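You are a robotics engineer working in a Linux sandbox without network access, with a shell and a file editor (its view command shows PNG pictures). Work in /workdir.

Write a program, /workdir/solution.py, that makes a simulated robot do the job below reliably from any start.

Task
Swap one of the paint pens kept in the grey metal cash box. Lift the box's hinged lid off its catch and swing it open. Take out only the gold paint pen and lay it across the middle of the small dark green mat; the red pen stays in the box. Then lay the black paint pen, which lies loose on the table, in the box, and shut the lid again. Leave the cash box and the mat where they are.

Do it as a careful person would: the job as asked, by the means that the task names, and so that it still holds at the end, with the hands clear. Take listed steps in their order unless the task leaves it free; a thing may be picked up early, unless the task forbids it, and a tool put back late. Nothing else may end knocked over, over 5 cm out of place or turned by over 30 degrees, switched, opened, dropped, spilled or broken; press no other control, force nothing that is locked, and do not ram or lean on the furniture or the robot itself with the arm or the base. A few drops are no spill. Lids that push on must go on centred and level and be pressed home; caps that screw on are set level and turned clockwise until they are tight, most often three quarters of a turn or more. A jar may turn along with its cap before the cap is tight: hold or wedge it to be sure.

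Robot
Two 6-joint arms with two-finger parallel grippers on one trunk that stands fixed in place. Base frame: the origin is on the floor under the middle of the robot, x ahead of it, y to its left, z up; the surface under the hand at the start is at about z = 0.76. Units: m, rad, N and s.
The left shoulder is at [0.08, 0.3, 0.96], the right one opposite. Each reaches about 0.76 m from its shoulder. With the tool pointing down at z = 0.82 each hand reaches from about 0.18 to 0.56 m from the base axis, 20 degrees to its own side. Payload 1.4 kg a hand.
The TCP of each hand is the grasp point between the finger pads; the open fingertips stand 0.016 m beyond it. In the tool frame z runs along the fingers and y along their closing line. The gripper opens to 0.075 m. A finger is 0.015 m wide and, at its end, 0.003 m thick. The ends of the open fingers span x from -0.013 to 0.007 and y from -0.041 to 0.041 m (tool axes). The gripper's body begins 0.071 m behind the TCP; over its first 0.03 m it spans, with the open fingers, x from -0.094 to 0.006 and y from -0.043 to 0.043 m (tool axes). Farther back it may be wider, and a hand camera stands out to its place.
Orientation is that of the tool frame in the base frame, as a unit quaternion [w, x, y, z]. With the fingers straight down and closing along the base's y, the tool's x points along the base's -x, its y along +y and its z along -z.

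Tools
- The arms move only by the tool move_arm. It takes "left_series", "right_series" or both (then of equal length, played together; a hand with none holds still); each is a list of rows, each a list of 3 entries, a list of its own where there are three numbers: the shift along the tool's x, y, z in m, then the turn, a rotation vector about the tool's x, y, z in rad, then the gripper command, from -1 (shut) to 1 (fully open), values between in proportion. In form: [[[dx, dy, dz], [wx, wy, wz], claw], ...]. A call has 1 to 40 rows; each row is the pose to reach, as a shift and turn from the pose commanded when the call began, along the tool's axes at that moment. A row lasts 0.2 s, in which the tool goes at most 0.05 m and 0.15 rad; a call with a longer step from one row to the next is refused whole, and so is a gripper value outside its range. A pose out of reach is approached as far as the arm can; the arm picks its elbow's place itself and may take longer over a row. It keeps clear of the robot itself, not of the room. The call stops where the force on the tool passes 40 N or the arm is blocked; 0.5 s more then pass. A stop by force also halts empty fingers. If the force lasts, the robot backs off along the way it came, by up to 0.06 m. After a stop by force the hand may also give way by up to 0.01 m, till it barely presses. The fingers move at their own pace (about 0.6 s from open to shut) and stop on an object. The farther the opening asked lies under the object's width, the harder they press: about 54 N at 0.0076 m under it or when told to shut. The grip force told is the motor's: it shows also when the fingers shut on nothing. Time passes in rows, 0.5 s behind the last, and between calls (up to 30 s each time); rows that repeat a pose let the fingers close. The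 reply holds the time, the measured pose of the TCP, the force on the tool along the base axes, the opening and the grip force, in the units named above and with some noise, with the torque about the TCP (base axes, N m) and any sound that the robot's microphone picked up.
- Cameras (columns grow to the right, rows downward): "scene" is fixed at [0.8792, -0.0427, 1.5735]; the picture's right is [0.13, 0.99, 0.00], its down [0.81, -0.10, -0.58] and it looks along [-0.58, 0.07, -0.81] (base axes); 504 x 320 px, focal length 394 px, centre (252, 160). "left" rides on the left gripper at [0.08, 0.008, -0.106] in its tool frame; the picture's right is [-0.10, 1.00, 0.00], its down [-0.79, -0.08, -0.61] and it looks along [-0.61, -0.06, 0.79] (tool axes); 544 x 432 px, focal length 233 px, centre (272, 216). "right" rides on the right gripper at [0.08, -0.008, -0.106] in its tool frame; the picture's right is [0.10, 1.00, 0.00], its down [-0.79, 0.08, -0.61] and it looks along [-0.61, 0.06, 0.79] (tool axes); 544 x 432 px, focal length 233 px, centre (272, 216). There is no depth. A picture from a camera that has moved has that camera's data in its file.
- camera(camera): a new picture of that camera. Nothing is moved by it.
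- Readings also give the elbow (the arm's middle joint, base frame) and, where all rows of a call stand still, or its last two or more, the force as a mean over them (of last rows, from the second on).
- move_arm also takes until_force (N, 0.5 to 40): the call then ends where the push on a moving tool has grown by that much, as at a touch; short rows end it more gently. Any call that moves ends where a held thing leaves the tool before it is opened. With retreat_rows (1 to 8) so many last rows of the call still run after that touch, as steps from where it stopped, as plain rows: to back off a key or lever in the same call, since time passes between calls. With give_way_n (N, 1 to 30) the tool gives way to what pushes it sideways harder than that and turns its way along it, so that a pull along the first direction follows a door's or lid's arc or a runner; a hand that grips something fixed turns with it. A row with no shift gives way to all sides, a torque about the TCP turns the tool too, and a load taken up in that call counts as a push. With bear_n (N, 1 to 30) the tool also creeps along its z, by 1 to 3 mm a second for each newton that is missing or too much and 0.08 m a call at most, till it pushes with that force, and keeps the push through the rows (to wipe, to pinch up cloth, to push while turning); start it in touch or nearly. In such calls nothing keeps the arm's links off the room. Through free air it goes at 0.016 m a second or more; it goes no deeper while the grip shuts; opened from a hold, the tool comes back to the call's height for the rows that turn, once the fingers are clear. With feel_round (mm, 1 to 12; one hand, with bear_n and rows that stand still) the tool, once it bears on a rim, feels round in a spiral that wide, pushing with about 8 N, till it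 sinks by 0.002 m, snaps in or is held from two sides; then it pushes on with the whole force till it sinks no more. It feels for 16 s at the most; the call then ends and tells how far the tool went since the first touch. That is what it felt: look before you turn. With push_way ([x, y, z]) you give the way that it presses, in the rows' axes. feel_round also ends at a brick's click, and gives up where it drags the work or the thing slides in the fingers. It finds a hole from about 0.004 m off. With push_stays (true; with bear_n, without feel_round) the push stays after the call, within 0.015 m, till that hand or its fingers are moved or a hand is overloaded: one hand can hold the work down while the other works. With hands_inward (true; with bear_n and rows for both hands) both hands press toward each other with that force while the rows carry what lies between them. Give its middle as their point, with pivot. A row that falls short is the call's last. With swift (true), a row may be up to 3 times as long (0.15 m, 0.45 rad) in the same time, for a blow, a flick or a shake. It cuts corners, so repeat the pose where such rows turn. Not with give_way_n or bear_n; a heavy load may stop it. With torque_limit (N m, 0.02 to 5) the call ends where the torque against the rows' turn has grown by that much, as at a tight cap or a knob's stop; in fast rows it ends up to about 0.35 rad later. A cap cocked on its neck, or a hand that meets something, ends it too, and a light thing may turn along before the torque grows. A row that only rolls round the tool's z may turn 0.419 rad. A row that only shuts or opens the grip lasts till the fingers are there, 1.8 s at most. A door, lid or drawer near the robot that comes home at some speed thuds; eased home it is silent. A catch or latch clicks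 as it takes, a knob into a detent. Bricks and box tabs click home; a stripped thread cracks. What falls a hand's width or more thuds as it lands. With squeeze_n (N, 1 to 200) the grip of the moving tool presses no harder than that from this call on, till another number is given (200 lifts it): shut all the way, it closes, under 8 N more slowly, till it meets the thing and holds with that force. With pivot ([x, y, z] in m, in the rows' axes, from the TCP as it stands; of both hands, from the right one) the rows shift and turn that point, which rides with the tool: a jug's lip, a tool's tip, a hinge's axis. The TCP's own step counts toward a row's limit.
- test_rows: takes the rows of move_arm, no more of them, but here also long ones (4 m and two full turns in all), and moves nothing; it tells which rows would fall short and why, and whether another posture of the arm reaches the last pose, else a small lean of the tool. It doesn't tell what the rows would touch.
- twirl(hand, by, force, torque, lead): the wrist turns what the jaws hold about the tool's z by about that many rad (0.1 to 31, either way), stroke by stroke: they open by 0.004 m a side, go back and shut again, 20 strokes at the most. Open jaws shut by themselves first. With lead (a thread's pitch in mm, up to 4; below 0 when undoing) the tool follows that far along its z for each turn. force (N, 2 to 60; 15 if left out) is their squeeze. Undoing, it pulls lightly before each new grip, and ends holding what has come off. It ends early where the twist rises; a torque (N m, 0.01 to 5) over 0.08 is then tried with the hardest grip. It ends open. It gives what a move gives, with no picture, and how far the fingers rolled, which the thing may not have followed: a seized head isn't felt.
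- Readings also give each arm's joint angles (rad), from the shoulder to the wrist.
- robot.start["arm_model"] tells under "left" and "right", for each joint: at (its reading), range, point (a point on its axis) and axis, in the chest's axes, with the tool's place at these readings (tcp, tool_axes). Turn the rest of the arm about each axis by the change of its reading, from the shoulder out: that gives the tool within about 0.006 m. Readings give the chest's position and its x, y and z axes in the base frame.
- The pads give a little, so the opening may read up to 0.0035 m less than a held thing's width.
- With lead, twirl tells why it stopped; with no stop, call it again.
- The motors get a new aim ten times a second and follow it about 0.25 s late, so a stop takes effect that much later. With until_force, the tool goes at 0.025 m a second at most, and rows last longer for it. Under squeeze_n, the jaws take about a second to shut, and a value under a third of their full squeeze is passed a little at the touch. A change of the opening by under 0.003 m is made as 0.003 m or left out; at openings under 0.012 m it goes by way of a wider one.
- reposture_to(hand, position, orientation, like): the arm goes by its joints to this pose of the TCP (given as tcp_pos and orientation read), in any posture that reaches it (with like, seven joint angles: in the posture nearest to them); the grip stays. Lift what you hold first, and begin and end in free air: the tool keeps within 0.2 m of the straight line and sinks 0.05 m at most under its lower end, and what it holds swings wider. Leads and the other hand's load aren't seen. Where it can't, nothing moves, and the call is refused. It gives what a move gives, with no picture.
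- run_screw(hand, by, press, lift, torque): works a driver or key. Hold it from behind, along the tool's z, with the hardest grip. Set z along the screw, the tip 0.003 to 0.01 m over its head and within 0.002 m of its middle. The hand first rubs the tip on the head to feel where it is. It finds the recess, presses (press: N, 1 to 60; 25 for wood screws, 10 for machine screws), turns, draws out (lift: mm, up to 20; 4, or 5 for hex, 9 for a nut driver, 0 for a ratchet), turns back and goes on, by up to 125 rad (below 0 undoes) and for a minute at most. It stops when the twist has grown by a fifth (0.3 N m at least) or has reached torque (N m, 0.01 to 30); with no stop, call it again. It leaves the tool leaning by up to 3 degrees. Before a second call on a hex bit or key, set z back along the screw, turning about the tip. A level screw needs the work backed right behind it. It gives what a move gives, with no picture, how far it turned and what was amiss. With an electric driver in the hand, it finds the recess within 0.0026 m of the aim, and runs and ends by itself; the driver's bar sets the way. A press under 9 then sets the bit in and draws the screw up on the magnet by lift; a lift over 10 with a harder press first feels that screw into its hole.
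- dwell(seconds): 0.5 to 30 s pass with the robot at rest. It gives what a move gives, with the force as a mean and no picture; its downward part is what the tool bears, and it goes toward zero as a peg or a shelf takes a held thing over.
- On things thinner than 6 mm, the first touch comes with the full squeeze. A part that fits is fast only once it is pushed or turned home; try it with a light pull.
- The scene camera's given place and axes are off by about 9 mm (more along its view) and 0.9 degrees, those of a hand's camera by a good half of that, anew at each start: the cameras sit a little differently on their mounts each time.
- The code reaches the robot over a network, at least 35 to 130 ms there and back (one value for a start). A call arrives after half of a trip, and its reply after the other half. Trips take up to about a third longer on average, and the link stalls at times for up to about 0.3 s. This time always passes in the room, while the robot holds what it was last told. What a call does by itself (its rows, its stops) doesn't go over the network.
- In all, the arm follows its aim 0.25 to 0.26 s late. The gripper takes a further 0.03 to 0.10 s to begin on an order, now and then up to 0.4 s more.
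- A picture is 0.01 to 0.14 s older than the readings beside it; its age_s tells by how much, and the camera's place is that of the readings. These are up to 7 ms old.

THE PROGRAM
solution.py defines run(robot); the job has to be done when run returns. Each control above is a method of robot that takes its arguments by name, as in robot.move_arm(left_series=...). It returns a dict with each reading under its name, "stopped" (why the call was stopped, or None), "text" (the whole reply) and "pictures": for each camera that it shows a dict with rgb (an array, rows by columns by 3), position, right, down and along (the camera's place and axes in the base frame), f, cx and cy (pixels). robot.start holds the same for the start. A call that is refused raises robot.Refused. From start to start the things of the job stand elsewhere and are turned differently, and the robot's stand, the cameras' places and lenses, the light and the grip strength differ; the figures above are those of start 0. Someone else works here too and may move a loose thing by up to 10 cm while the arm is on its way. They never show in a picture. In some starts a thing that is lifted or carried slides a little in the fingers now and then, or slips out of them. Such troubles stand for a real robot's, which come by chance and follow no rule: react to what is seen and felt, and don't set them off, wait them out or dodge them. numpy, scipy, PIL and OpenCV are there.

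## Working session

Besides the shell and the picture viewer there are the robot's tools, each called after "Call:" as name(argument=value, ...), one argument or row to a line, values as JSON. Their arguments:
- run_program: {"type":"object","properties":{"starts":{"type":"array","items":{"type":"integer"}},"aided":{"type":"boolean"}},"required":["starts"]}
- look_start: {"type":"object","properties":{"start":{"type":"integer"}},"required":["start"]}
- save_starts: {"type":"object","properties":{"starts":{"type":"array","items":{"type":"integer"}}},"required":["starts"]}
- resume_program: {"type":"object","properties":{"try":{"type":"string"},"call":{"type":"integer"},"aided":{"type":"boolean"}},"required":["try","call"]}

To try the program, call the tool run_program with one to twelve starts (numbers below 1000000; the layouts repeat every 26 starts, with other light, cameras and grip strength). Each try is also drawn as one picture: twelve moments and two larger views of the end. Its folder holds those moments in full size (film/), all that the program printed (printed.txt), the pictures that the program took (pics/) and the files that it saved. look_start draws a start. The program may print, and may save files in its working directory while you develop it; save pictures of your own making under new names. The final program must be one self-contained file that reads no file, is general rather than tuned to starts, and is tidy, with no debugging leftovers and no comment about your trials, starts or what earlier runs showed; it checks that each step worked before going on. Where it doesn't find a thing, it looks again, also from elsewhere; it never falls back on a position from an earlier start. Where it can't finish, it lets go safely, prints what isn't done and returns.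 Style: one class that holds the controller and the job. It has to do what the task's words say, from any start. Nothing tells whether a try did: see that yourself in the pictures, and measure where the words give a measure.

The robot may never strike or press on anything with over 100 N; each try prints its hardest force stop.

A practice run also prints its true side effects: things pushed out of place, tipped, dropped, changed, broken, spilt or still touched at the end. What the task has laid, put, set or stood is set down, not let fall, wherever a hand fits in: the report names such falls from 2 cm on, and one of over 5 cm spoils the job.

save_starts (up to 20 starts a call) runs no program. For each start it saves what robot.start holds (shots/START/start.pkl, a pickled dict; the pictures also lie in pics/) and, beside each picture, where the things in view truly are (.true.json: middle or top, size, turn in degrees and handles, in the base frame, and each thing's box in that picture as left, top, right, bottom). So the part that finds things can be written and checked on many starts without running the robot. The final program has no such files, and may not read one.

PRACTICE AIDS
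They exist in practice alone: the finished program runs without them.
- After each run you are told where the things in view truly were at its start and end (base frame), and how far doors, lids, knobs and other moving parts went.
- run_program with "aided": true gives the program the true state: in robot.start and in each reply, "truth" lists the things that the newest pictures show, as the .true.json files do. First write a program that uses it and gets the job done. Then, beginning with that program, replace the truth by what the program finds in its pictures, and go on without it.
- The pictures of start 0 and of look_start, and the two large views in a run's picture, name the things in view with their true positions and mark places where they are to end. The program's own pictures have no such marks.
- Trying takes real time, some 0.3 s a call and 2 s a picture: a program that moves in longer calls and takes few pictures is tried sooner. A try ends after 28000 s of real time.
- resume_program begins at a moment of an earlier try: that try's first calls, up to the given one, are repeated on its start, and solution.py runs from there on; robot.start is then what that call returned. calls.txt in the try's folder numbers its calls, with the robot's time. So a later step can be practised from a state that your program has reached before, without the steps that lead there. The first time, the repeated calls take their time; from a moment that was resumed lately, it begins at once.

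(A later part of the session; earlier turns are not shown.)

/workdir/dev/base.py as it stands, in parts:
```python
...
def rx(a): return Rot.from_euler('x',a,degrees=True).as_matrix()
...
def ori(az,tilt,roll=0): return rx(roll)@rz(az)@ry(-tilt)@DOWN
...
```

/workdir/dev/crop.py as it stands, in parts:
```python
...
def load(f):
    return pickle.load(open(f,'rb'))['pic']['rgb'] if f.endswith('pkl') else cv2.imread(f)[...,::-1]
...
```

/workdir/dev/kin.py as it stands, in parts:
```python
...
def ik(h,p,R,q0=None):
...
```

```bash
cd /workdir; ls; ls dev; cat dev/base.py; cat dev/mk.sh; cat dev/kin.py; ls runs
```

```text
__pycache__
dev
mont.py
pics
runs
shots
solution.py
start0
tab.py
z.py
base.py
crop.py
e1.py
e10.py
e11.py
e2.py
e3.py
e4.py
e5.py
e6.py
e7.py
e8.py
e9.py
fitk.py
kin.py
mk.sh
ov.py
view.py
import numpy as np, pickle, json
from scipy.spatial.transform import Rotation as Rot
import cv2
np.set_printoptions(precision=4, suppress=True, linewidth=150)
DOWN=np.diag([-1.,1.,-1.])
def rx(a): return Rot.from_euler('x',a,degrees=True).as_matrix()
def ry(a): return Rot.from_euler('y',a,degrees=True).as_matrix()
def rz(a): return Rot.from_euler('z',a,degrees=True).as_matrix()
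def quat(q): return Rot.from_quat([q[1],q[2],q[3],q[0]]).as_matrix()
def logm(R): return Rot.from_matrix(R).as_rotvec()
def expm(v): return Rot.from_rotvec(v).as_matrix()
class C:
    def __init__(s,robot):
        s.robot=robot; s.r=robot.start; s.n=0; s.model=pickle.loads(pickle.dumps(robot.start.get('arm_model'))); s.log=[]
        s.cmd={h:s.pose(h) for h in('left','right')}
        s.grip={h:(1. if s.r[h+'_finger_gap']>0.07 else -1.) for h in('left','right')}
    def pose(s,h): return np.array(s.r[h+'_tcp_pos']),quat(s.r[h+'_orientation'])
    def fk(s,h,q):
        m=s.model[h]; R=np.eye(3); t=np.zeros(3); ax=[]
        for i in range(7):
            if i==2: continue
            a=np.array(m['axis'][i]); a=a/np.linalg.norm(a); c=np.array(m['point'][i])
            ax.append((R@a,R@c+t))
            Ri=expm(a*(q[i]-m['at'][i])); t=t+R@(c-Ri@c); R=R@Ri
        p=R@np.array(m['tcp'])+t
        J=np.array([np.r_[np.cross(a,p-c),a] for a,c in ax]).T
        return p+s.r['chest position'],R@np.array(m['tool_axes']).T,J
    def loaded(s,h,F,T=(0,0,0),q=None):
        q=np.array(s.r[h+'_joint angles'] if q is None else q); p,R,J=s.fk(h,q)
        q2=q.copy(); q2[[0,1,3,4,5,6]]+=J.T@np.r_[F,T]/[80,80,80,10,10,10]
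        p2,R2,_=s.fk(h,q2)
        return p2-p,R2@R.T
    def truth(s,name,r=None):
        t=(r or s.r).get('truth')
        if isinstance(t,dict): t=t['things']
        return [x for x in t if x['name']==name and 'centre' in x]
    def path(s,h,poses,grip=None,tag='',**kw):
        p0,R0=s.cmd[h]
        if grip is not None: s.grip[h]=grip
        rows=[[list(map(float,R0.T@(p-p0))),list(map(float,logm(R0.T@R))),float(s.grip[h])] for p,R in poses]
        s.r=s.robot.move_arm(**{h+'_series':rows},**kw)
        s.cmd[h]=poses[-1]
        s.log.append((h,tag,poses[-1],{k:v for k,v in s.r.items() if k not in('pictures',)})); pickle.dump(s.log,open('log.pkl','wb'))
        p,R=s.pose(h)
        t=''
        if 'truth' in s.r:
            l=s.truth('cash box lid'); b=s.truth('cash box')
            t=f"lid {l[0]['now'] if l else '?'} box {(b[0]['centre'],b[0]['yaw'],b[0]['tilt']) if b else '?'}"
        if tag: print(tag,h[0],'p',p,'e',((p-poses[-1][0])*1000).round(1),'r',np.degrees(logm(R@poses[-1][1].T)).round(1),'F',s.r[h+'_wrist_force'],'g',s.r[h+'_finger_gap'],s.r[h+'_grasp_force'],(s.r['stopped'] or '')[:30],t)
        extra=[l for l in s.r['text'].split('\n') if not l.startswith(('clock','left_','right_','chest','left joints','right joints'))]
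        if extra: print('   ',extra)
        if s.r['stopped']: s.cmd[h]=s.pose(h)
        return s.r
    def move(s,h,p=None,R=None,grip=None,step=0.04,turn=0.13,hold=1,**kw):
        p0,R0=s.cmd[h]
        p=p0 if p is None else np.array(p,float); R=R0 if R is None else R
        w=logm(R0.T@R)
        n=max(1,int(np.ceil(max(np.linalg.norm(p-p0)/step,np.linalg.norm(w)/turn))))
        poses=[(p0+(p-p0)*i/n,R0@expm(w*i/n)) for i in range(1,n+1)]+[(p,R)]*hold
        for k in range(0,len(poses),40):
            r=s.path(h,poses[k:k+40],grip,**kw)
            if r['stopped']: break
        return r
    def settle(s,h,p,R,tol=0.001,n=6,tag='',**kw):
        p=np.array(p,float)
        s.move(h,p,R,**kw)
        for i in range(n):
            pm,Rm=s.pose(h)
            if np.linalg.norm(pm-p)<tol: break
            pc,Rc=s.cmd[h]
            s.move(h,pc+(p-pm),R@Rm.T@Rc,hold=0)
        pm,Rm=s.pose(h)
        if tag: print(tag,'settled',i,((pm-p)*1000).round(1),np.degrees(logm(Rm@R.T)).round(1))
    def snap(s,cam,name=None):
        r=s.robot.camera(camera=cam); r={**s.r,**r}; s.r=r
        pic=r['pictures'][cam]; s.n+=1
        name=name or f'{s.n:02d}_{cam}'
        d={k:v for k,v in r.items() if k!='pictures'}; d['pic']={k:pic[k] for k in pic}
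        pickle.dump(d,open(name+'.pkl','wb'))
        return pic
def ori(az,tilt,roll=0): return rx(roll)@rz(az)@ry(-tilt)@DOWN
def side(az,pitch,up=1):
    a,p=np.radians([az,pitch]); z=np.array([np.cos(a)*np.cos(p),np.sin(a)*np.cos(p),-np.sin(p)])
    y=up*np.array([np.cos(a)*np.sin(p),np.sin(a)*np.sin(p),np.cos(p)])
    return np.array([np.cross(y,z),y,z]).T
#!/bin/bash
cd /workdir/dev; cat "$@" > ../solution.py
import numpy as np, pickle
from scipy.spatial.transform import Rotation as Rot
from scipy.optimize import least_squares
from base import *
M=pickle.load(open('/workdir/shots/0/start.pkl','rb'))['arm_model']
CH=np.array([0,0,0.96])
def fk(h,q,pts=False):
    m=M[h]; R=np.eye(3); t=np.zeros(3); P=[]
    for i in range(7):
        if i==2: continue
        a=np.array(m['axis'][i]); a=a/np.linalg.norm(a); c=np.array(m['point'][i])
        Ri=expm(a*(q[i]-m['at'][i]))
        P.append(R@c+t+CH)
        t=t+R@(c-Ri@c); R=R@Ri
    p=R@np.array(m['tcp'])+t+CH; Rt=R@np.array(m['tool_axes']).T
    return (p,Rt,P) if pts else (p,Rt)
IDX=[0,1,3,4,5,6]
def ik(h,p,R,q0=None):
    m=M[h]; rg=np.array(m['range'])[IDX]
    q0=np.array(m['at'] if q0 is None else q0)
    def full(x):
        q=np.zeros(7); q[IDX]=x; return q
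    def f(x):
        pp,RR=fk(h,full(x)); return np.r_[(pp-p)*5,logm(RR.T@R)]
    r=least_squares(f,np.clip(q0[IDX],rg[:,0]+1e-3,rg[:,1]-1e-3),bounds=(rg[:,0],rg[:,1]))
    return full(r.x),np.linalg.norm(r.fun),np.min(np.minimum(r.x-rg[:,0],rg[:,1]-r.x))
def jac(h,q):
    p,R=fk(h,q); J=np.zeros((6,6))
    for k,i in enumerate(IDX):
        d=np.array(q,float); d[i]+=1e-5; pp,RR=fk(h,d)
        J[:,k]=np.r_[pp-p,logm(RR@R.T)]/1e-5
    return J
002_start1
004_start10
005_start10
006_start10
007_start10
008_start10
009_start10
010_start20
011_start10
012_start10
013_start10
014_start10
015_start13
016_start10
017_start20
018_start0
018_start13
018_start23
018_start3
```

```bash
cd /workdir; cat dev/e10.py; echo ------; cat dev/e9.py; echo -----; cat dev/crop.py dev/view.py dev/ov.py
```

```text
def run(robot):
    c=C(robot)
    b=np.array(c.truth('cash box')[0]['centre'])
    h='right'
    R=side(90,8)
    c.move(h,[0.40,-0.27,0.92],grip=-1)
    c.move(h,[b[0],b[1]-0.18,0.88],side(70,25))
    off=R@[-0.003,0,0.016]
    def rel():
        p,Rm=c.pose(h); b=c.truth('cash box')[0]['centre']
        return (p+Rm@[-0.003,0,0.016]-[b[0],b[1],0]).round(4)
    for x,z in[(0,0.796),(0,0.801),(0,0.805),(0,0.809),(0.025,0.797),(0.025,0.803),(0.025,0.808),(0.025,0.811),(-0.05,0.797),(-0.05,0.809),(-0.05,0.82),(0,0.82),(0,0.828)]:
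        c.snap('scene'); b=np.array(c.truth('cash box')[0]['centre'])
        for y in(-0.105,-0.097):
            c.settle(h,np.array([b[0]+x,b[1]+y,z])-off,R,tol=0.0012,n=8)
        for k in range(1,22):
            pc,Rc=c.cmd[h]; e=np.array([b[0]+x,0,z])-off-c.pose(h)[0]
            c.move(h,pc+[0.5*e[0],0.002,0.5*e[2]],Rc,hold=0)
            if c.truth('cash box')[0]['centre'][1]>b[1]+0.0005: break
        print('in',x,z,rel(),c.truth('cash box')[0]['yaw'])
        c.move(h,c.cmd[h][0]-[0,0.025,0])
------
def run(robot):
    c=C(robot)
    h='right'
    c.move(h,[0.40,-0.27,0.92],grip=-1)
    c.move(h,[0.47,-0.13,0.88],side(70,25))
    c.move(h,[0.47,-0.10,0.83],side(80,5))
    pc,Rc=c.cmd[h]; q0=np.array(c.r[h+'_joint angles']); p0,R0,J=c.fk(h,q0)
    for k,j in enumerate([0,1,3,4,5,6]):
        pm0,Rm0=c.pose(h); out=[]
        seq=list(range(0,31,3))+list(np.arange(31,40,1))+list(range(36,-4,-3))
        for d in seq:
            q=q0.copy(); q[j]+=d/1000; p,R,_=c.fk(h,q)
            c.move(h,pc+p-p0,R@R0.T@Rc,hold=0)
            pm,Rm=c.pose(h)
            e=np.r_[pm-pm0,logm(Rm@Rm0.T)*0.03]; a=J[:,k]*[1,1,1,.03,.03,.03]
            out.append(f'{d}:{1000*(e@a)/(a@a):.1f}')
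        print(j,np.linalg.norm(J[:3,k]).round(2),' '.join(out))
        c.move(h,pc,Rc)
    print(c.r[h+'_orientation'],c.r[h+'_joint angles'])
-----
import sys,pickle,numpy as np,cv2
def load(f):
    return pickle.load(open(f,'rb'))['pic']['rgb'] if f.endswith('pkl') else cv2.imread(f)[...,::-1]
def crop(f,x0,y0,x1,y1,S,g=0.6):
    im=cv2.resize(load(f)[y0:y1,x0:x1],None,fx=S,fy=S,interpolation=cv2.INTER_CUBIC)
    return np.clip(255*(im/255.)**g,0,255).astype(np.uint8)
def save(ims,cols,out='/workdir/pics/v.png'):
    h=max(i.shape[0] for i in ims); w=max(i.shape[1] for i in ims)
    W=np.zeros((h*((len(ims)+cols-1)//cols),w*cols,3),np.uint8)
    for k,i in enumerate(ims): W[(k//cols)*h:(k//cols)*h+i.shape[0],(k%cols)*w:(k%cols)*w+i.shape[1]]=i
    cv2.imwrite(out,W[...,::-1])
import sys,glob
from PIL import Image, ImageDraw
def montage(files,out,cols=3,scale=1.0):
    ims=[Image.open(f).convert('RGB') for f in files]
    w=int(max(i.width for i in ims)*scale); h=int(max(i.height for i in ims)*scale)
    W=Image.new('RGB',(w*cols,h*((len(ims)+cols-1)//cols)))
    for k,(f,im) in enumerate(zip(files,ims)):
        im=im.resize((int(im.width*scale),int(im.height*scale)),Image.BICUBIC)
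        ImageDraw.Draw(im).text((4,4),'/'.join(f.split('/')[-3:]),fill='yellow')
        W.paste(im,((k%cols)*w,(k//cols)*h))
    W.save(out)
if __name__=='__main__':
    montage(sys.argv[3:],'/workdir/pics/v.png',int(sys.argv[1]),float(sys.argv[2]))
import pickle,sys,numpy as np,cv2,glob
from base import *
def proj(pic,P):
    d=np.asarray(P,float)-pic['position']
    z=d@pic['along']
    return np.stack([pic['cx']+pic['f']*(d@pic['right'])/z,pic['cy']+pic['f']*(d@pic['down'])/z],-1)
def line(im,pic,a,b,col,S):
    P=np.linspace(a,b,40); ok=((P-pic['position'])@pic['along'])>0.02
    u=proj(pic,P[ok])*S
    if len(u)>1: cv2.polylines(im,[np.round(u*16).astype(np.int32)],False,col,1,cv2.LINE_AA,4)
def rect(im,pic,c,hx,hy,z,col,S):
    k=[(c[0]+i*hx,c[1]+j*hy,z) for i,j in((1,1),(1,-1),(-1,-1),(-1,1))]
    for i in range(4): line(im,pic,k[i],k[(i+1)%4],col,S)
if __name__=='__main__':
    out=[]
    for f in sys.argv[1:]:
        d=pickle.load(open(f,'rb')); pic=d['pic']; S=1.5
        im=cv2.resize(pic['rgb'],None,fx=S,fy=S,interpolation=cv2.INTER_CUBIC)
        im=np.clip(255*(im/255.)**0.7,0,255).astype(np.uint8)
        b=[0.47,0.05]
        rect(im,pic,b,.125,.084,.76,(255,0,0),S); rect(im,pic,b,.125,.084,.814,(0,255,0),S); rect(im,pic,b,.125,.084,.845,(0,0,255),S)
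        line(im,pic,(b[0]-.05,b[1],.858),(b[0]+.05,b[1],.858),(255,255,0),S)
        line(im,pic,(b[0]-.035,b[1]-.087,.82),(b[0]+.035,b[1]-.087,.82),(255,0,255),S)
        o=np.zeros((648,816,3),np.uint8); o[:im.shape[0],:im.shape[1]]=im; out.append(o)
    W=np.vstack([np.hstack(out[i:i+2]) for i in range(0,len(out),2)])
    cv2.imwrite('/workdir/pics/v.png',W[...,::-1])
```

View /workdir/start0/pics/000_scene.png

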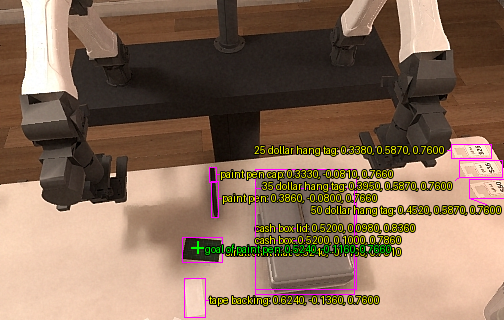

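```bash
cd /workdir; cat shots/0/pics/*scene*.true.json | python3 -c "
import json,sys
d=json.load(sys.stdin)
for t in (d['things'] if isinstance(d,dict) else d): print(t)
"; cat dev/e11.py; ls runs/018_start0 runs/018_start0/*
```

```text
{'name': 'cash box lid', 'centre': [0.52, 0.098, 0.836], 'handles': [[0.52, 0.013, 0.82]], 'moves': 'turns', 'axis': [-1.0, 0.0, 0.0], 'pivot': [0.52, 0.186, 0.814], 'now': -0.0, 'shut_open': [0.0, 105.0], 'box': [255, 169, 356, 289]}
{'name': 'small craft mat', 'centre': [0.524, -0.116, 0.761], 'size': [0.08, 0.05, 0.003], 'yaw': 78.0, 'tilt': 0, 'foot_top_z': [0.76, 0.763], 'box': [182, 237, 222, 262]}
{'name': 'paint pen', 'centre': [0.386, -0.08, 0.766], 'size': [0.011, 0.011, 0.128], 'yaw': -90.0, 'tilt': 90, 'foot_top_z': [0.76, 0.772], 'box': [211, 181, 218, 217]}
{'name': 'paint pen cap', 'centre': [0.333, -0.081, 0.766], 'size': [0.014, 0.013, 0.043], 'yaw': -90.0, 'tilt': 90, 'foot_top_z': [0.76, 0.773], 'box': [209, 167, 216, 182]}
{'name': 'cash box', 'centre': [0.52, 0.1, 0.786], 'size': [0.25, 0.168, 0.053], 'yaw': 0.0, 'tilt': 0, 'foot_top_z': [0.76, 0.813], 'box': [255, 188, 354, 294]}
{'name': 'paint pen', 'centre': [0.536, 0.1, 0.77], 'size': [0.011, 0.011, 0.128], 'yaw': -90.0, 'tilt': 90, 'foot_top_z': [0.764, 0.776]}
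{'name': 'tape backing', 'centre': [0.624, -0.136, 0.76], 'corners': [[0.663, -0.152, 0.76], [0.66, -0.116, 0.76], [0.586, -0.12, 0.76], [0.588, -0.156, 0.76]], 'top_z': 0.76, 'own_corners': [[0.66, -0.116, 0.76], [0.586, -0.12, 0.76], [0.588, -0.156, 0.76], [0.663, -0.152, 0.76]], 'lies_open': 1.0, 'box': [184, 278, 205, 317]}
{'name': 'tape backing', 'centre': [0.677, -0.243, 0.76], 'corners': [[0.701, -0.255, 0.76], [0.68, -0.216, 0.76], [0.653, -0.23, 0.76], [0.674, -0.269, 0.76]], 'top_z': 0.761, 'own_corners': [[0.68, -0.216, 0.76], [0.653, -0.23, 0.76], [0.674, -0.269, 0.76], [0.701, -0.255, 0.76]], 'lies_open': 1.0}
{'name': '35 dollar hang tag', 'centre': [0.395, 0.587, 0.76], 'size': [0.04, 0.001, 0.094], 'yaw': 180.0, 'tilt': 90, 'foot_top_z': [0.76, 0.761], 'box': [459, 160, 502, 177]}
{'name': '50 dollar hang tag', 'centre': [0.452, 0.587, 0.76], 'size': [0.04, 0.001, 0.094], 'yaw': -177.0, 'tilt': 90, 'foot_top_z': [0.76, 0.761], 'box': [469, 179, 504, 198]}
{'name': '25 dollar hang tag', 'centre': [0.338, 0.587, 0.76], 'size': [0.04, 0.001, 0.094], 'yaw': 177.0, 'tilt': 90, 'foot_top_z': [0.76, 0.761], 'box': [451, 144, 491, 158]}
{'name': 'ribbon offcut', 'centre': [0.69, -0.367, 0.762], 'corners': [[0.739, -0.376, 0.77], [0.657, -0.335, 0.766], [0.662, -0.379, 0.764], [0.707, -0.407, 0.769]], 'top_z': 0.77}
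{'name': 'paper scrap', 'centre': [0.683, -0.502, 0.761], 'corners': [[0.741, -0.504, 0.76], [0.729, -0.466, 0.76], [0.624, -0.5, 0.76], [0.636, -0.538, 0.76]], 'top_z': 0.761, 'own_corners': [[0.729, -0.466, 0.76], [0.624, -0.5, 0.76], [0.636, -0.538, 0.76], [0.741, -0.504, 0.76]], 'lies_open': 1.0}
{'name': 'packed bath pouf', 'centre': [0.696, 0.517, 0.815], 'size': [0.09, 0.047, 0.11], 'yaw': -86.0, 'tilt': 0, 'foot_top_z': [0.76, 0.87]}
{'name': 'fern gift bow', 'centre': [0.703, 0.491, 0.986], 'size': [0.092, 0.06, 0.13], 'yaw': -88.0, 'tilt': 2, 'foot_top_z': [0.92, 1.052]}
{'name': 'body mist bottle', 'centre': [0.75, 0.459, 0.855], 'size': [0.045, 0.045, 0.188], 'yaw': -85.0, 'tilt': 0, 'foot_top_z': [0.76, 0.949]}
def run(robot):
    c=C(robot)
    b=np.array(c.truth('cash box')[0]['centre'])
    h='right'
    R=side(85,15)
    c.move(h,[0.40,-0.27,0.92],grip=-1)
    c.move(h,[b[0],b[1]-0.18,0.88],side(70,25))
    off=R@[-0.003,0,0.016]
    for y in(-0.10,-0.086):
        c.settle(h,np.array([b[0],b[1]+y,0.807])-off,R,tol=0.0012,n=8)
    c.snap('scene')
    p0,R0=c.pose(h)
    for F in np.arange(3,12,1.):
        dp,dR=c.loaded(h,[0,1.5,F]); p,R=c.pose(h)
        c.move(h,np.array([p0[0],p0[1]+0.001,p[2]])+dp,dR@R0,step=0.01,turn=0.06)
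        l=c.truth('cash box lid')[0]['now']; bb=c.truth('cash box')[0]
        print(F,round(c.pose(h)[0][2]-p0[2],4),l,bb['centre'],bb['tilt'],end=' | ')
        if c.pose(h)[0][2]>p0[2]+0.016: break
runs/018_start0/01_scene.pkl
runs/018_start0/calls.txt
runs/018_start0/film.png
runs/018_start0/log.pkl
runs/018_start0/printed.txt
runs/018_start0/solution.py

runs/018_start0:
01_scene.pkl
calls.txt
film
film.png
log.pkl
pics
printed.txt
solution.py

runs/018_start0/film:
00_0s.png
01_0s.png
02_5s.png
03_5s.png
04_11s.png
05_11s.png
06_11s.png
07_11s.png
08_17s.png
09_17s.png
10_17s.png
11_17s.png

runs/018_start0/pics:
000_left.json
000_left.png
000_right.json
000_right.png
000_scene.json
000_scene.png
013_scene.json
013_scene.png
```

```bash
cd /workdir; cat > dev/lay.py <<'E'
import json,glob,numpy as np,pickle
def things(n):
    out=[]
    for f in sorted(glob.glob(f'/workdir/shots/{n}/pics/*.true.json')):
        d=json.load(open(f)); d=d['things'] if isinstance(d,dict) else d
        for t in d:
            if not any(o['name']==t['name'] and o.get('centre')==t.get('centre') for o in out): out.append(t)
    return out
if __name__=='__main__':
  for n in range(40):
    T=things(n)
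    b=[t for t in T if t['name']=='cash box'][0]; m=[t for t in T if t['name']=='small craft mat' and 'centre' in t][0]
    pens=[(t['centre'][:2],t['yaw']) for t in T if t['name']=='paint pen' and 'centre' in t]
    print(n,b['centre'][:2],b['yaw'],'mat',m['centre'][:2],m['yaw'],pens)
E
python3 dev/lay.py; python3 -c "
import pickle,numpy as np
m=pickle.load(open('shots/0/start.pkl','rb'))['arm_model']
for h in m:
  print(h)
  for k,v in m[h].items(): print(k,v)
"
```

```text
0 [0.52, 0.1] 0.0 mat [0.524, -0.116] 78.0 [([0.386, -0.08], -90.0), ([0.536, 0.1], -90.0)]
1 [0.52, 0.05] 0.0 mat [0.491, -0.358] -77.0 [([0.486, 0.033], -90.0), ([0.386, -0.13], -90.0)]
2 [0.52, 0.1] 0.0 mat [0.541, -0.217] -78.0 [([0.386, -0.08], -90.0)]
3 [0.47, 0.1] 0.0 mat [0.392, -0.227] 138.0 [([0.336, -0.08], -90.0)]
4 [0.47, 0.1] 0.0 mat [0.405, -0.153] -41.0 [([0.336, -0.08], -90.0)]
5 [0.52, 0.1] 0.0 mat [0.488, -0.258] 159.0 [([0.386, -0.08], -90.0)]
6 [0.52, 0.1] 0.0 mat [0.502, -0.219] -148.0 [([0.386, -0.08], -90.0)]
7 [0.52, 0.1] 0.0 mat [0.529, -0.119] -67.0 [([0.386, -0.08], -90.0)]
8 [0.47, 0.1] 0.0 mat [0.474, -0.069] -46.0 [([0.336, -0.08], -90.0)]
9 [0.47, 0.05] 0.0 mat [0.437, -0.3] -70.0 [([0.336, -0.13], -90.0)]
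10 [0.47, 0.05] 0.0 mat [0.414, -0.207] -32.0 [([0.336, -0.13], -90.0)]
11 [0.47, 0.1] 0.0 mat [0.465, -0.062] 30.0 [([0.336, -0.08], -90.0)]
12 [0.52, 0.1] 0.0 mat [0.52, -0.315] -142.0 [([0.386, -0.08], -90.0)]
13 [0.47, 0.05] 0.0 mat [0.467, -0.333] -62.0 [([0.336, -0.13], -90.0)]
14 [0.47, 0.1] 0.0 mat [0.484, -0.205] 11.0 [([0.336, -0.08], -90.0), ([0.486, 0.1], -90.0)]
15 [0.47, 0.15] 0.0 mat [0.411, -0.136] 83.0 [([0.336, -0.03], -90.0)]
16 [0.47, 0.1] 0.0 mat [0.363, -0.216] 165.0 [([0.336, -0.08], -90.0)]
17 [0.52, 0.1] 0.0 mat [0.437, -0.218] 64.0 [([0.386, -0.08], -90.0), ([0.536, 0.1], -90.0)]
18 [0.52, 0.15] 0.0 mat [0.393, -0.121] -96.0 [([0.386, -0.03], -90.0)]
19 [0.52, 0.05] 0.0 mat [0.526, -0.148] -37.0 [([0.486, 0.033], -90.0), ([0.386, -0.13], -90.0)]
20 [0.47, 0.15] 0.0 mat [0.457, -0.002] -88.0 [([0.336, -0.03], -90.0)]
21 [0.47, 0.05] 0.0 mat [0.469, -0.181] -27.0 [([0.436, 0.033], -90.0), ([0.336, -0.13], -90.0)]
22 [0.52, 0.05] 0.0 mat [0.434, -0.24] -35.0 [([0.486, 0.033], -90.0), ([0.386, -0.13], -90.0)]
23 [0.47, 0.15] 0.0 mat [0.406, -0.133] -153.0 [([0.336, -0.03], -90.0)]
24 [0.47, 0.15] 0.0 mat [0.416, -0.229] 122.0 [([0.336, -0.03], -90.0)]
25 [0.57, 0.05] 0.0 mat [0.575, -0.329] 12.0 [([0.536, 0.033], -90.0), ([0.436, -0.13], -90.0)]
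26 [0.52, 0.1] 0.0 mat [0.524, -0.116] 78.0 [([0.386, -0.08], -90.0), ([0.536, 0.1], -90.0)]
27 [0.52, 0.05] 0.0 mat [0.491, -0.358] -77.0 [([0.486, 0.033], -90.0), ([0.386, -0.13], -90.0)]
28 [0.52, 0.1] 0.0 mat [0.541, -0.217] -78.0 [([0.386, -0.08], -90.0)]
29 [0.47, 0.1] 0.0 mat [0.392, -0.227] 138.0 [([0.336, -0.08], -90.0)]
30 [0.47, 0.1] 0.0 mat [0.405, -0.153] -41.0 [([0.336, -0.08], -90.0)]
31 [0.52, 0.1] 0.0 mat [0.488, -0.258] 159.0 [([0.386, -0.08], -90.0)]
32 [0.52, 0.1] 0.0 mat [0.502, -0.219] -148.0 [([0.386, -0.08], -90.0)]
33 [0.52, 0.1] 0.0 mat [0.529, -0.119] -67.0 [([0.386, -0.08], -90.0)]
34 [0.47, 0.1] 0.0 mat [0.474, -0.069] -46.0 [([0.336, -0.08], -90.0)]
35 [0.47, 0.05] 0.0 mat [0.437, -0.3] -70.0 [([0.336, -0.13], -90.0)]
36 [0.47, 0.05] 0.0 mat [0.414, -0.207] -32.0 [([0.336, -0.13], -90.0)]
37 [0.47, 0.1] 0.0 mat [0.465, -0.062] 30.0 [([0.336, -0.08], -90.0)]
38 [0.52, 0.1] 0.0 mat [0.52, -0.315] -142.0 [([0.386, -0.08], -90.0)]
39 [0.47, 0.05] 0.0 mat [0.467, -0.333] -62.0 [([0.336, -0.13], -90.0)]
left
at [0.00559, 0.46443, 0.0, 1.62665, 1.04999, 1.57673, -0.00384]
range [[-2.58309, 3.01942], [-1.53589, 2.05949], [0.0, 0.0], [0.03491, 3.05433], [-1.53589, 1.53589], [0.03491, 3.10669], [-2.05949, 2.05949]]
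point [[0.06, 0.3, -0.0409], [0.08, 0.2999, 0.0], [0.08, 0.2999, 0.0], [0.1982, 0.2992, 0.236], [0.4406, 0.2978, 0.1663], [0.4802, 0.2976, 0.0923], [0.4407, 0.2981, 0.057]]
axis [[0.0, 0.0, -1.0], [0.0056, 1.0, 0.0], [0.0, 0.0, 0.0], [0.0056, 1.0, 0.0], [0.0056, 1.0, 0.0], [1.0, -0.0056, 0.0006], [-0.0006, -0.006, 1.0]]
slides [False, False, False, False, False, False, False]
tcp [0.3968, 0.2993, -0.074]
tool_axes [[-1.0, 0.0095, -0.0006], [0.0095, 0.9999, 0.006], [0.0006, 0.006, -1.0]]
right
at [0.00541, 0.46775, 0.0, 1.62769, 1.04318, 1.57638, -0.00541]
range [[-2.58309, 3.01942], [-1.53589, 2.05949], [0.0, 0.0], [0.03491, 3.05433], [-1.53589, 1.53589], [0.03491, 3.10669], [-2.05949, 2.05949]]
point [[0.06, -0.3, -0.0409], [0.08, -0.2999, 0.0], [0.08, -0.2999, 0.0], [0.199, -0.2992, 0.2357], [0.4411, -0.2979, 0.1649], [0.4808, -0.2978, 0.091], [0.4415, -0.2982, 0.0556]]
axis [[0.0, 0.0, 1.0], [-0.0053, 1.0, 0.0], [0.0, 0.0, 0.0], [-0.0053, 1.0, 0.0], [-0.0053, 1.0, 0.0], [-1.0, -0.0053, -0.0031], [0.0031, -0.0056, -1.0]]
slides [False, False, False, False, False, False, False]
tcp [0.3979, -0.2994, -0.0755]
tool_axes [[-0.9999, -0.0108, -0.0031], [-0.0108, 0.9999, -0.0056], [0.0031, -0.0056, -1.0]]
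```

```bash
cd /workdir/dev; cat > r1.py <<'E'
from kin import *
B=[(0.47,0.05),(0.47,0.1),(0.47,0.15),(0.52,0.05),(0.52,0.1),(0.52,0.15),(0.57,0.05),(0.57,0.15)]
for xb,yb in B:
  for tilt in (20,30,40):
    q=None; out=[]
    for th in (0,20,40,60,80,95,105):
        Rl=rx(-th); piv=np.array([xb,yb+0.086,0.814])
        R=Rl@ori(0,tilt)
        tip=piv+Rl@np.array([-0.0,-0.086,0.028])
        p=tip-R@[0,0,0.016]
        q,e,m=ik('left',p,R,q)
        out.append(f'{th}:{e:.2f}/{m:.2f}')
    print(xb,yb,tilt,' '.join(out),np.degrees(q).round(0))
E
python3 r1.py
```

```text
0.47 0.05 20 0:0.00/0.74 20:0.00/0.98 40:0.00/1.00 60:0.00/0.62 80:0.00/0.28 95:0.06/0.00 105:0.23/0.00 [-10.  55.   0. 118. -88.  10. 100.]
0.47 0.05 30 0:0.00/1.01 20:0.00/1.23 40:0.00/1.02 60:0.00/0.75 80:0.00/0.45 95:0.07/0.00 105:0.23/0.00 [-10.  51.   0. 126. -88.  19.  98.]
0.47 0.05 40 0:0.00/1.13 20:0.00/1.03 40:0.00/0.84 60:0.00/0.69 80:0.00/0.32 95:0.10/0.00 105:0.23/0.00 [-10.  47.   0. 134. -88.  29.  97.]
0.47 0.1 20 0:0.00/0.82 20:0.00/0.99 40:0.00/0.94 60:0.00/0.54 80:0.00/0.18 95:0.07/0.00 105:0.24/0.00 [-17.  56.   0. 116. -88.   4. 101.]
0.47 0.1 30 0:0.00/1.10 20:0.00/1.13 40:0.00/1.00 60:0.00/0.64 80:0.00/0.32 95:0.07/0.00 105:0.22/0.00 [-18.  52.   0. 124. -88.  12.  99.]
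0.47 0.1 40 0:0.00/1.10 20:0.00/0.93 40:0.00/0.80 60:0.00/0.69 80:0.00/0.40 95:0.08/0.00 105:0.22/0.00 [-18.  48.   0. 131. -88.  21.  97.]
0.47 0.15 20 0:0.00/0.89 20:0.00/0.98 40:0.00/0.88 60:0.00/0.49 80:0.00/0.13 95:0.11/0.00 105:0.27/0.00 [-24.  64.   0.  73.  88.   2. -39.]
0.47 0.15 30 0:0.00/1.16 20:0.00/1.08 40:0.00/0.94 60:0.00/0.55 80:0.00/0.21 95:0.07/0.00 105:0.22/0.00 [-25.  54.   0. 120. -88.   6. 101.]
0.47 0.15 40 0:0.00/0.98 20:0.00/0.87 40:0.00/0.79 60:0.00/0.65 80:0.00/0.36 95:0.07/0.00 105:0.20/0.00 [-25.  51.   0. 127. -88.  15.  99.]
0.52 0.05 20 0:0.00/0.59 20:0.00/0.86 40:0.00/0.99 60:0.00/0.61 80:0.00/0.29 95:0.03/0.00 105:0.20/0.00 [ -9.  62.   0. 103. -88.  13. 107.]
0.52 0.05 30 0:0.00/0.92 20:0.00/1.16 40:0.00/1.10 60:0.00/0.74 80:0.00/0.45 95:0.03/0.00 105:0.18/0.00 [ -9.  58.   0. 112. -88.  22. 104.]
0.52 0.05 40 0:0.00/1.17 20:0.00/1.25 40:0.00/1.06 60:0.00/0.90 80:0.00/0.45 95:0.04/0.00 105:0.18/0.00 [ -8.  54.   0. 120. -88.  31. 102.]
0.52 0.1 20 0:0.00/0.70 20:0.00/0.88 40:0.00/0.93 60:0.00/0.55 80:0.00/0.20 95:0.05/0.00 105:0.22/0.00 [-15.  63.   0. 101. -88.   8. 109.]
0.52 0.1 30 0:0.00/1.01 20:0.00/1.18 40:0.00/1.02 60:0.00/0.65 80:0.00/0.34 95:0.03/0.00 105:0.19/0.00 [-15.  59.   0. 110. -88.  16. 106.]
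0.52 0.1 40 0:0.00/1.23 20:0.00/1.15 40:0.00/1.02 60:0.00/0.78 80:0.00/0.52 95:0.04/0.00 105:0.17/0.00 [-15.  55.   0. 118. -88.  25. 103.]
0.52 0.15 20 0:0.00/0.78 20:0.00/0.88 40:0.00/0.88 60:0.00/0.50 80:0.00/0.14 95:0.08/0.00 105:0.24/0.00 [-21.  64.   0.  98. -88.   3. 112.]
0.52 0.15 30 0:0.00/1.08 20:0.00/1.18 40:0.00/0.94 60:0.00/0.56 80:0.00/0.24 95:0.04/0.00 105:0.19/0.00 [-22.  61.   0. 106. -88.  10. 109.]
0.52 0.15 40 0:0.00/1.20 20:0.00/1.09 40:0.00/1.01 60:0.00/0.67 80:0.00/0.40 95:0.03/0.00 105:0.17/0.00 [-22.  57.   0. 114. -88.  19. 105.]
0.57 0.05 20 0:0.03/0.21 20:0.00/0.67 40:0.00/0.95 60:0.00/0.61 80:0.00/0.30 95:0.00/0.05 105:0.15/0.00 [ -8.  72.   0.  84. -88.  16. 117.]
0.57 0.05 30 0:0.00/0.77 20:0.00/1.03 40:0.00/1.08 60:0.00/0.73 80:0.00/0.46 95:0.00/0.09 105:0.12/0.00 [ -8.  67.   0.  95. -88.  24. 112.]
0.57 0.05 40 0:0.00/1.13 20:0.00/1.35 40:0.00/1.20 60:0.00/0.89 80:0.00/0.58 95:0.00/0.06 105:0.11/0.00 [ -7.  63.   0. 106. -88.  34. 108.]
0.57 0.15 20 0:0.00/0.60 20:0.00/0.72 40:0.00/0.81 60:0.00/0.50 80:0.00/0.15 95:0.06/0.00 105:0.22/0.00 [-19.  73.   0.  81. -87.   7. 118.]
0.57 0.15 30 0:0.00/0.97 20:0.00/1.07 40:0.00/0.94 60:0.00/0.58 80:0.00/0.27 95:0.00/0.00 105:0.15/0.00 [-19.  70.   0.  88. -88.  14. 117.]
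0.57 0.15 40 0:0.00/1.30 20:0.00/1.34 40:0.00/1.03 60:0.00/0.69 80:0.00/0.43 95:0.00/0.07 105:0.12/0.00 [-19.  65.   0.  99. -88.  22. 112.]
```

```bash
cd /workdir/dev; cat > r2.py <<'E'
from kin import *
B=[(0.47,0.05),(0.47,0.1),(0.47,0.15),(0.52,0.05),(0.52,0.1),(0.52,0.15),(0.57,0.05),(0.57,0.15)]
for h in('right','left'):
 for xb,yb in B:
  for nm,(dx,dy) in (('A',(0.0,0)),('B',(-0.04,-0.017))):
    out=[]
    for roll in ((0,10,20,30) if h=='right' else (0,)):
      best=None
      for tilt in range(0,75,5):
        R=ori(0,tilt,roll)
        p=np.array([xb+dx,yb+dy,0.765])-R@[0,0,0.016]
        q,e,m=ik(h,p,R)
        if e<1e-3 and m>0.15: best=tilt;break
      out.append(f'roll{roll}:{best}')
    print(h,xb,yb,nm,' '.join(out),np.degrees(q).round(0))
E
python3 r2.py
```

```text
right 0.47 0.05 A roll0:15 roll10:5 roll20:0 roll30:0 [30. 66.  0. 55. 43. 64. 33.]
right 0.47 0.05 B roll0:0 roll10:0 roll20:0 roll30:0 [30. 55.  0. 77. 32. 64. 34.]
right 0.47 0.1 A roll0:25 roll10:15 roll20:5 roll30:0 [34. 76.  0. 35. 51. 66. 38.]
right 0.47 0.1 B roll0:10 roll10:5 roll20:0 roll30:0 [35. 61.  0. 66. 35. 66. 39.]
right 0.47 0.15 A roll0:40 roll10:25 roll20:15 roll30:5 [39. 86.  0. 15. 55. 71. 45.]
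right 0.47 0.15 B roll0:25 roll10:15 roll20:5 roll30:0 [40. 69.  0. 49. 42. 67. 44.]
right 0.52 0.05 A roll0:25 roll10:15 roll20:10 roll30:5 [28. 76.  0. 35. 50. 66. 33.]
right 0.52 0.05 B roll0:15 roll10:5 roll20:0 roll30:0 [28. 66.  0. 54. 45. 64. 31.]
right 0.52 0.1 A roll0:35 roll10:25 roll20:20 roll30:10 [33. 78.  0. 30. 46. 71. 40.]
right 0.52 0.1 B roll0:25 roll10:15 roll20:5 roll30:0 [32. 76.  0. 35. 52. 65. 36.]
right 0.52 0.15 A roll0:50 roll10:40 roll20:25 roll30:20 [39. 75.  0. 38. 32. 81. 47.]
right 0.52 0.15 B roll0:35 roll10:25 roll20:15 roll30:5 [37. 81.  0. 24. 52. 70. 43.]
right 0.57 0.05 A roll0:35 roll10:30 roll20:20 roll30:15 [27. 80.  0. 28. 45. 72. 36.]
right 0.57 0.05 B roll0:25 roll10:15 roll20:10 roll30:5 [26. 77.  0. 31. 52. 66. 31.]
right 0.57 0.15 A roll0:60 roll10:50 roll20:40 roll30:30 [38. 82.  0. 27. 30. 88. 47.]
right 0.57 0.15 B roll0:45 roll10:35 roll20:25 roll30:20 [37. 74.  0. 41. 31. 80. 46.]
left 0.47 0.05 A roll0:0 [29. 70.  0. 41. 69. 90. 29.]
left 0.47 0.05 B roll0:0 [33. 61.  0. 59. 60. 90. 33.]
left 0.47 0.1 A roll0:0 [24. 62.  0. 57. 61. 90. 24.]
left 0.47 0.1 B roll0:0 [28. 54.  0. 72. 54. 90. 28.]
left 0.47 0.15 A roll0:0 [18. 57.  0. 67. 57. 90. 18.]
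left 0.47 0.15 B roll0:0 [22. 49.  0. 81. 50. 90. 22.]
left 0.52 0.05 A roll0:10 [28. 72.  0. 36. 63. 95. 28.]
left 0.52 0.05 B roll0:5 [31. 69.  0. 43. 65. 93. 31.]
left 0.52 0.1 A roll0:5 [22. 71.  0. 37. 67. 92. 22.]
left 0.52 0.1 B roll0:0 [25. 67.  0. 46. 67. 90. 25.]
left 0.52 0.15 A roll0:0 [17. 74.  0. 32. 74. 90. 17.]
left 0.52 0.15 B roll0:0 [20. 61.  0. 59. 61. 90. 20.]
left 0.57 0.05 A roll0:20 [27. 74.  0. 31. 56. 99. 26.]
left 0.57 0.05 B roll0:15 [30. 70.  0. 39. 58. 97. 29.]
left 0.57 0.15 A roll0:10 [16. 78.  0. 23. 69. 93. 16.]
left 0.57 0.15 B roll0:5 [19. 70.  0. 40. 66. 92. 18.]
```

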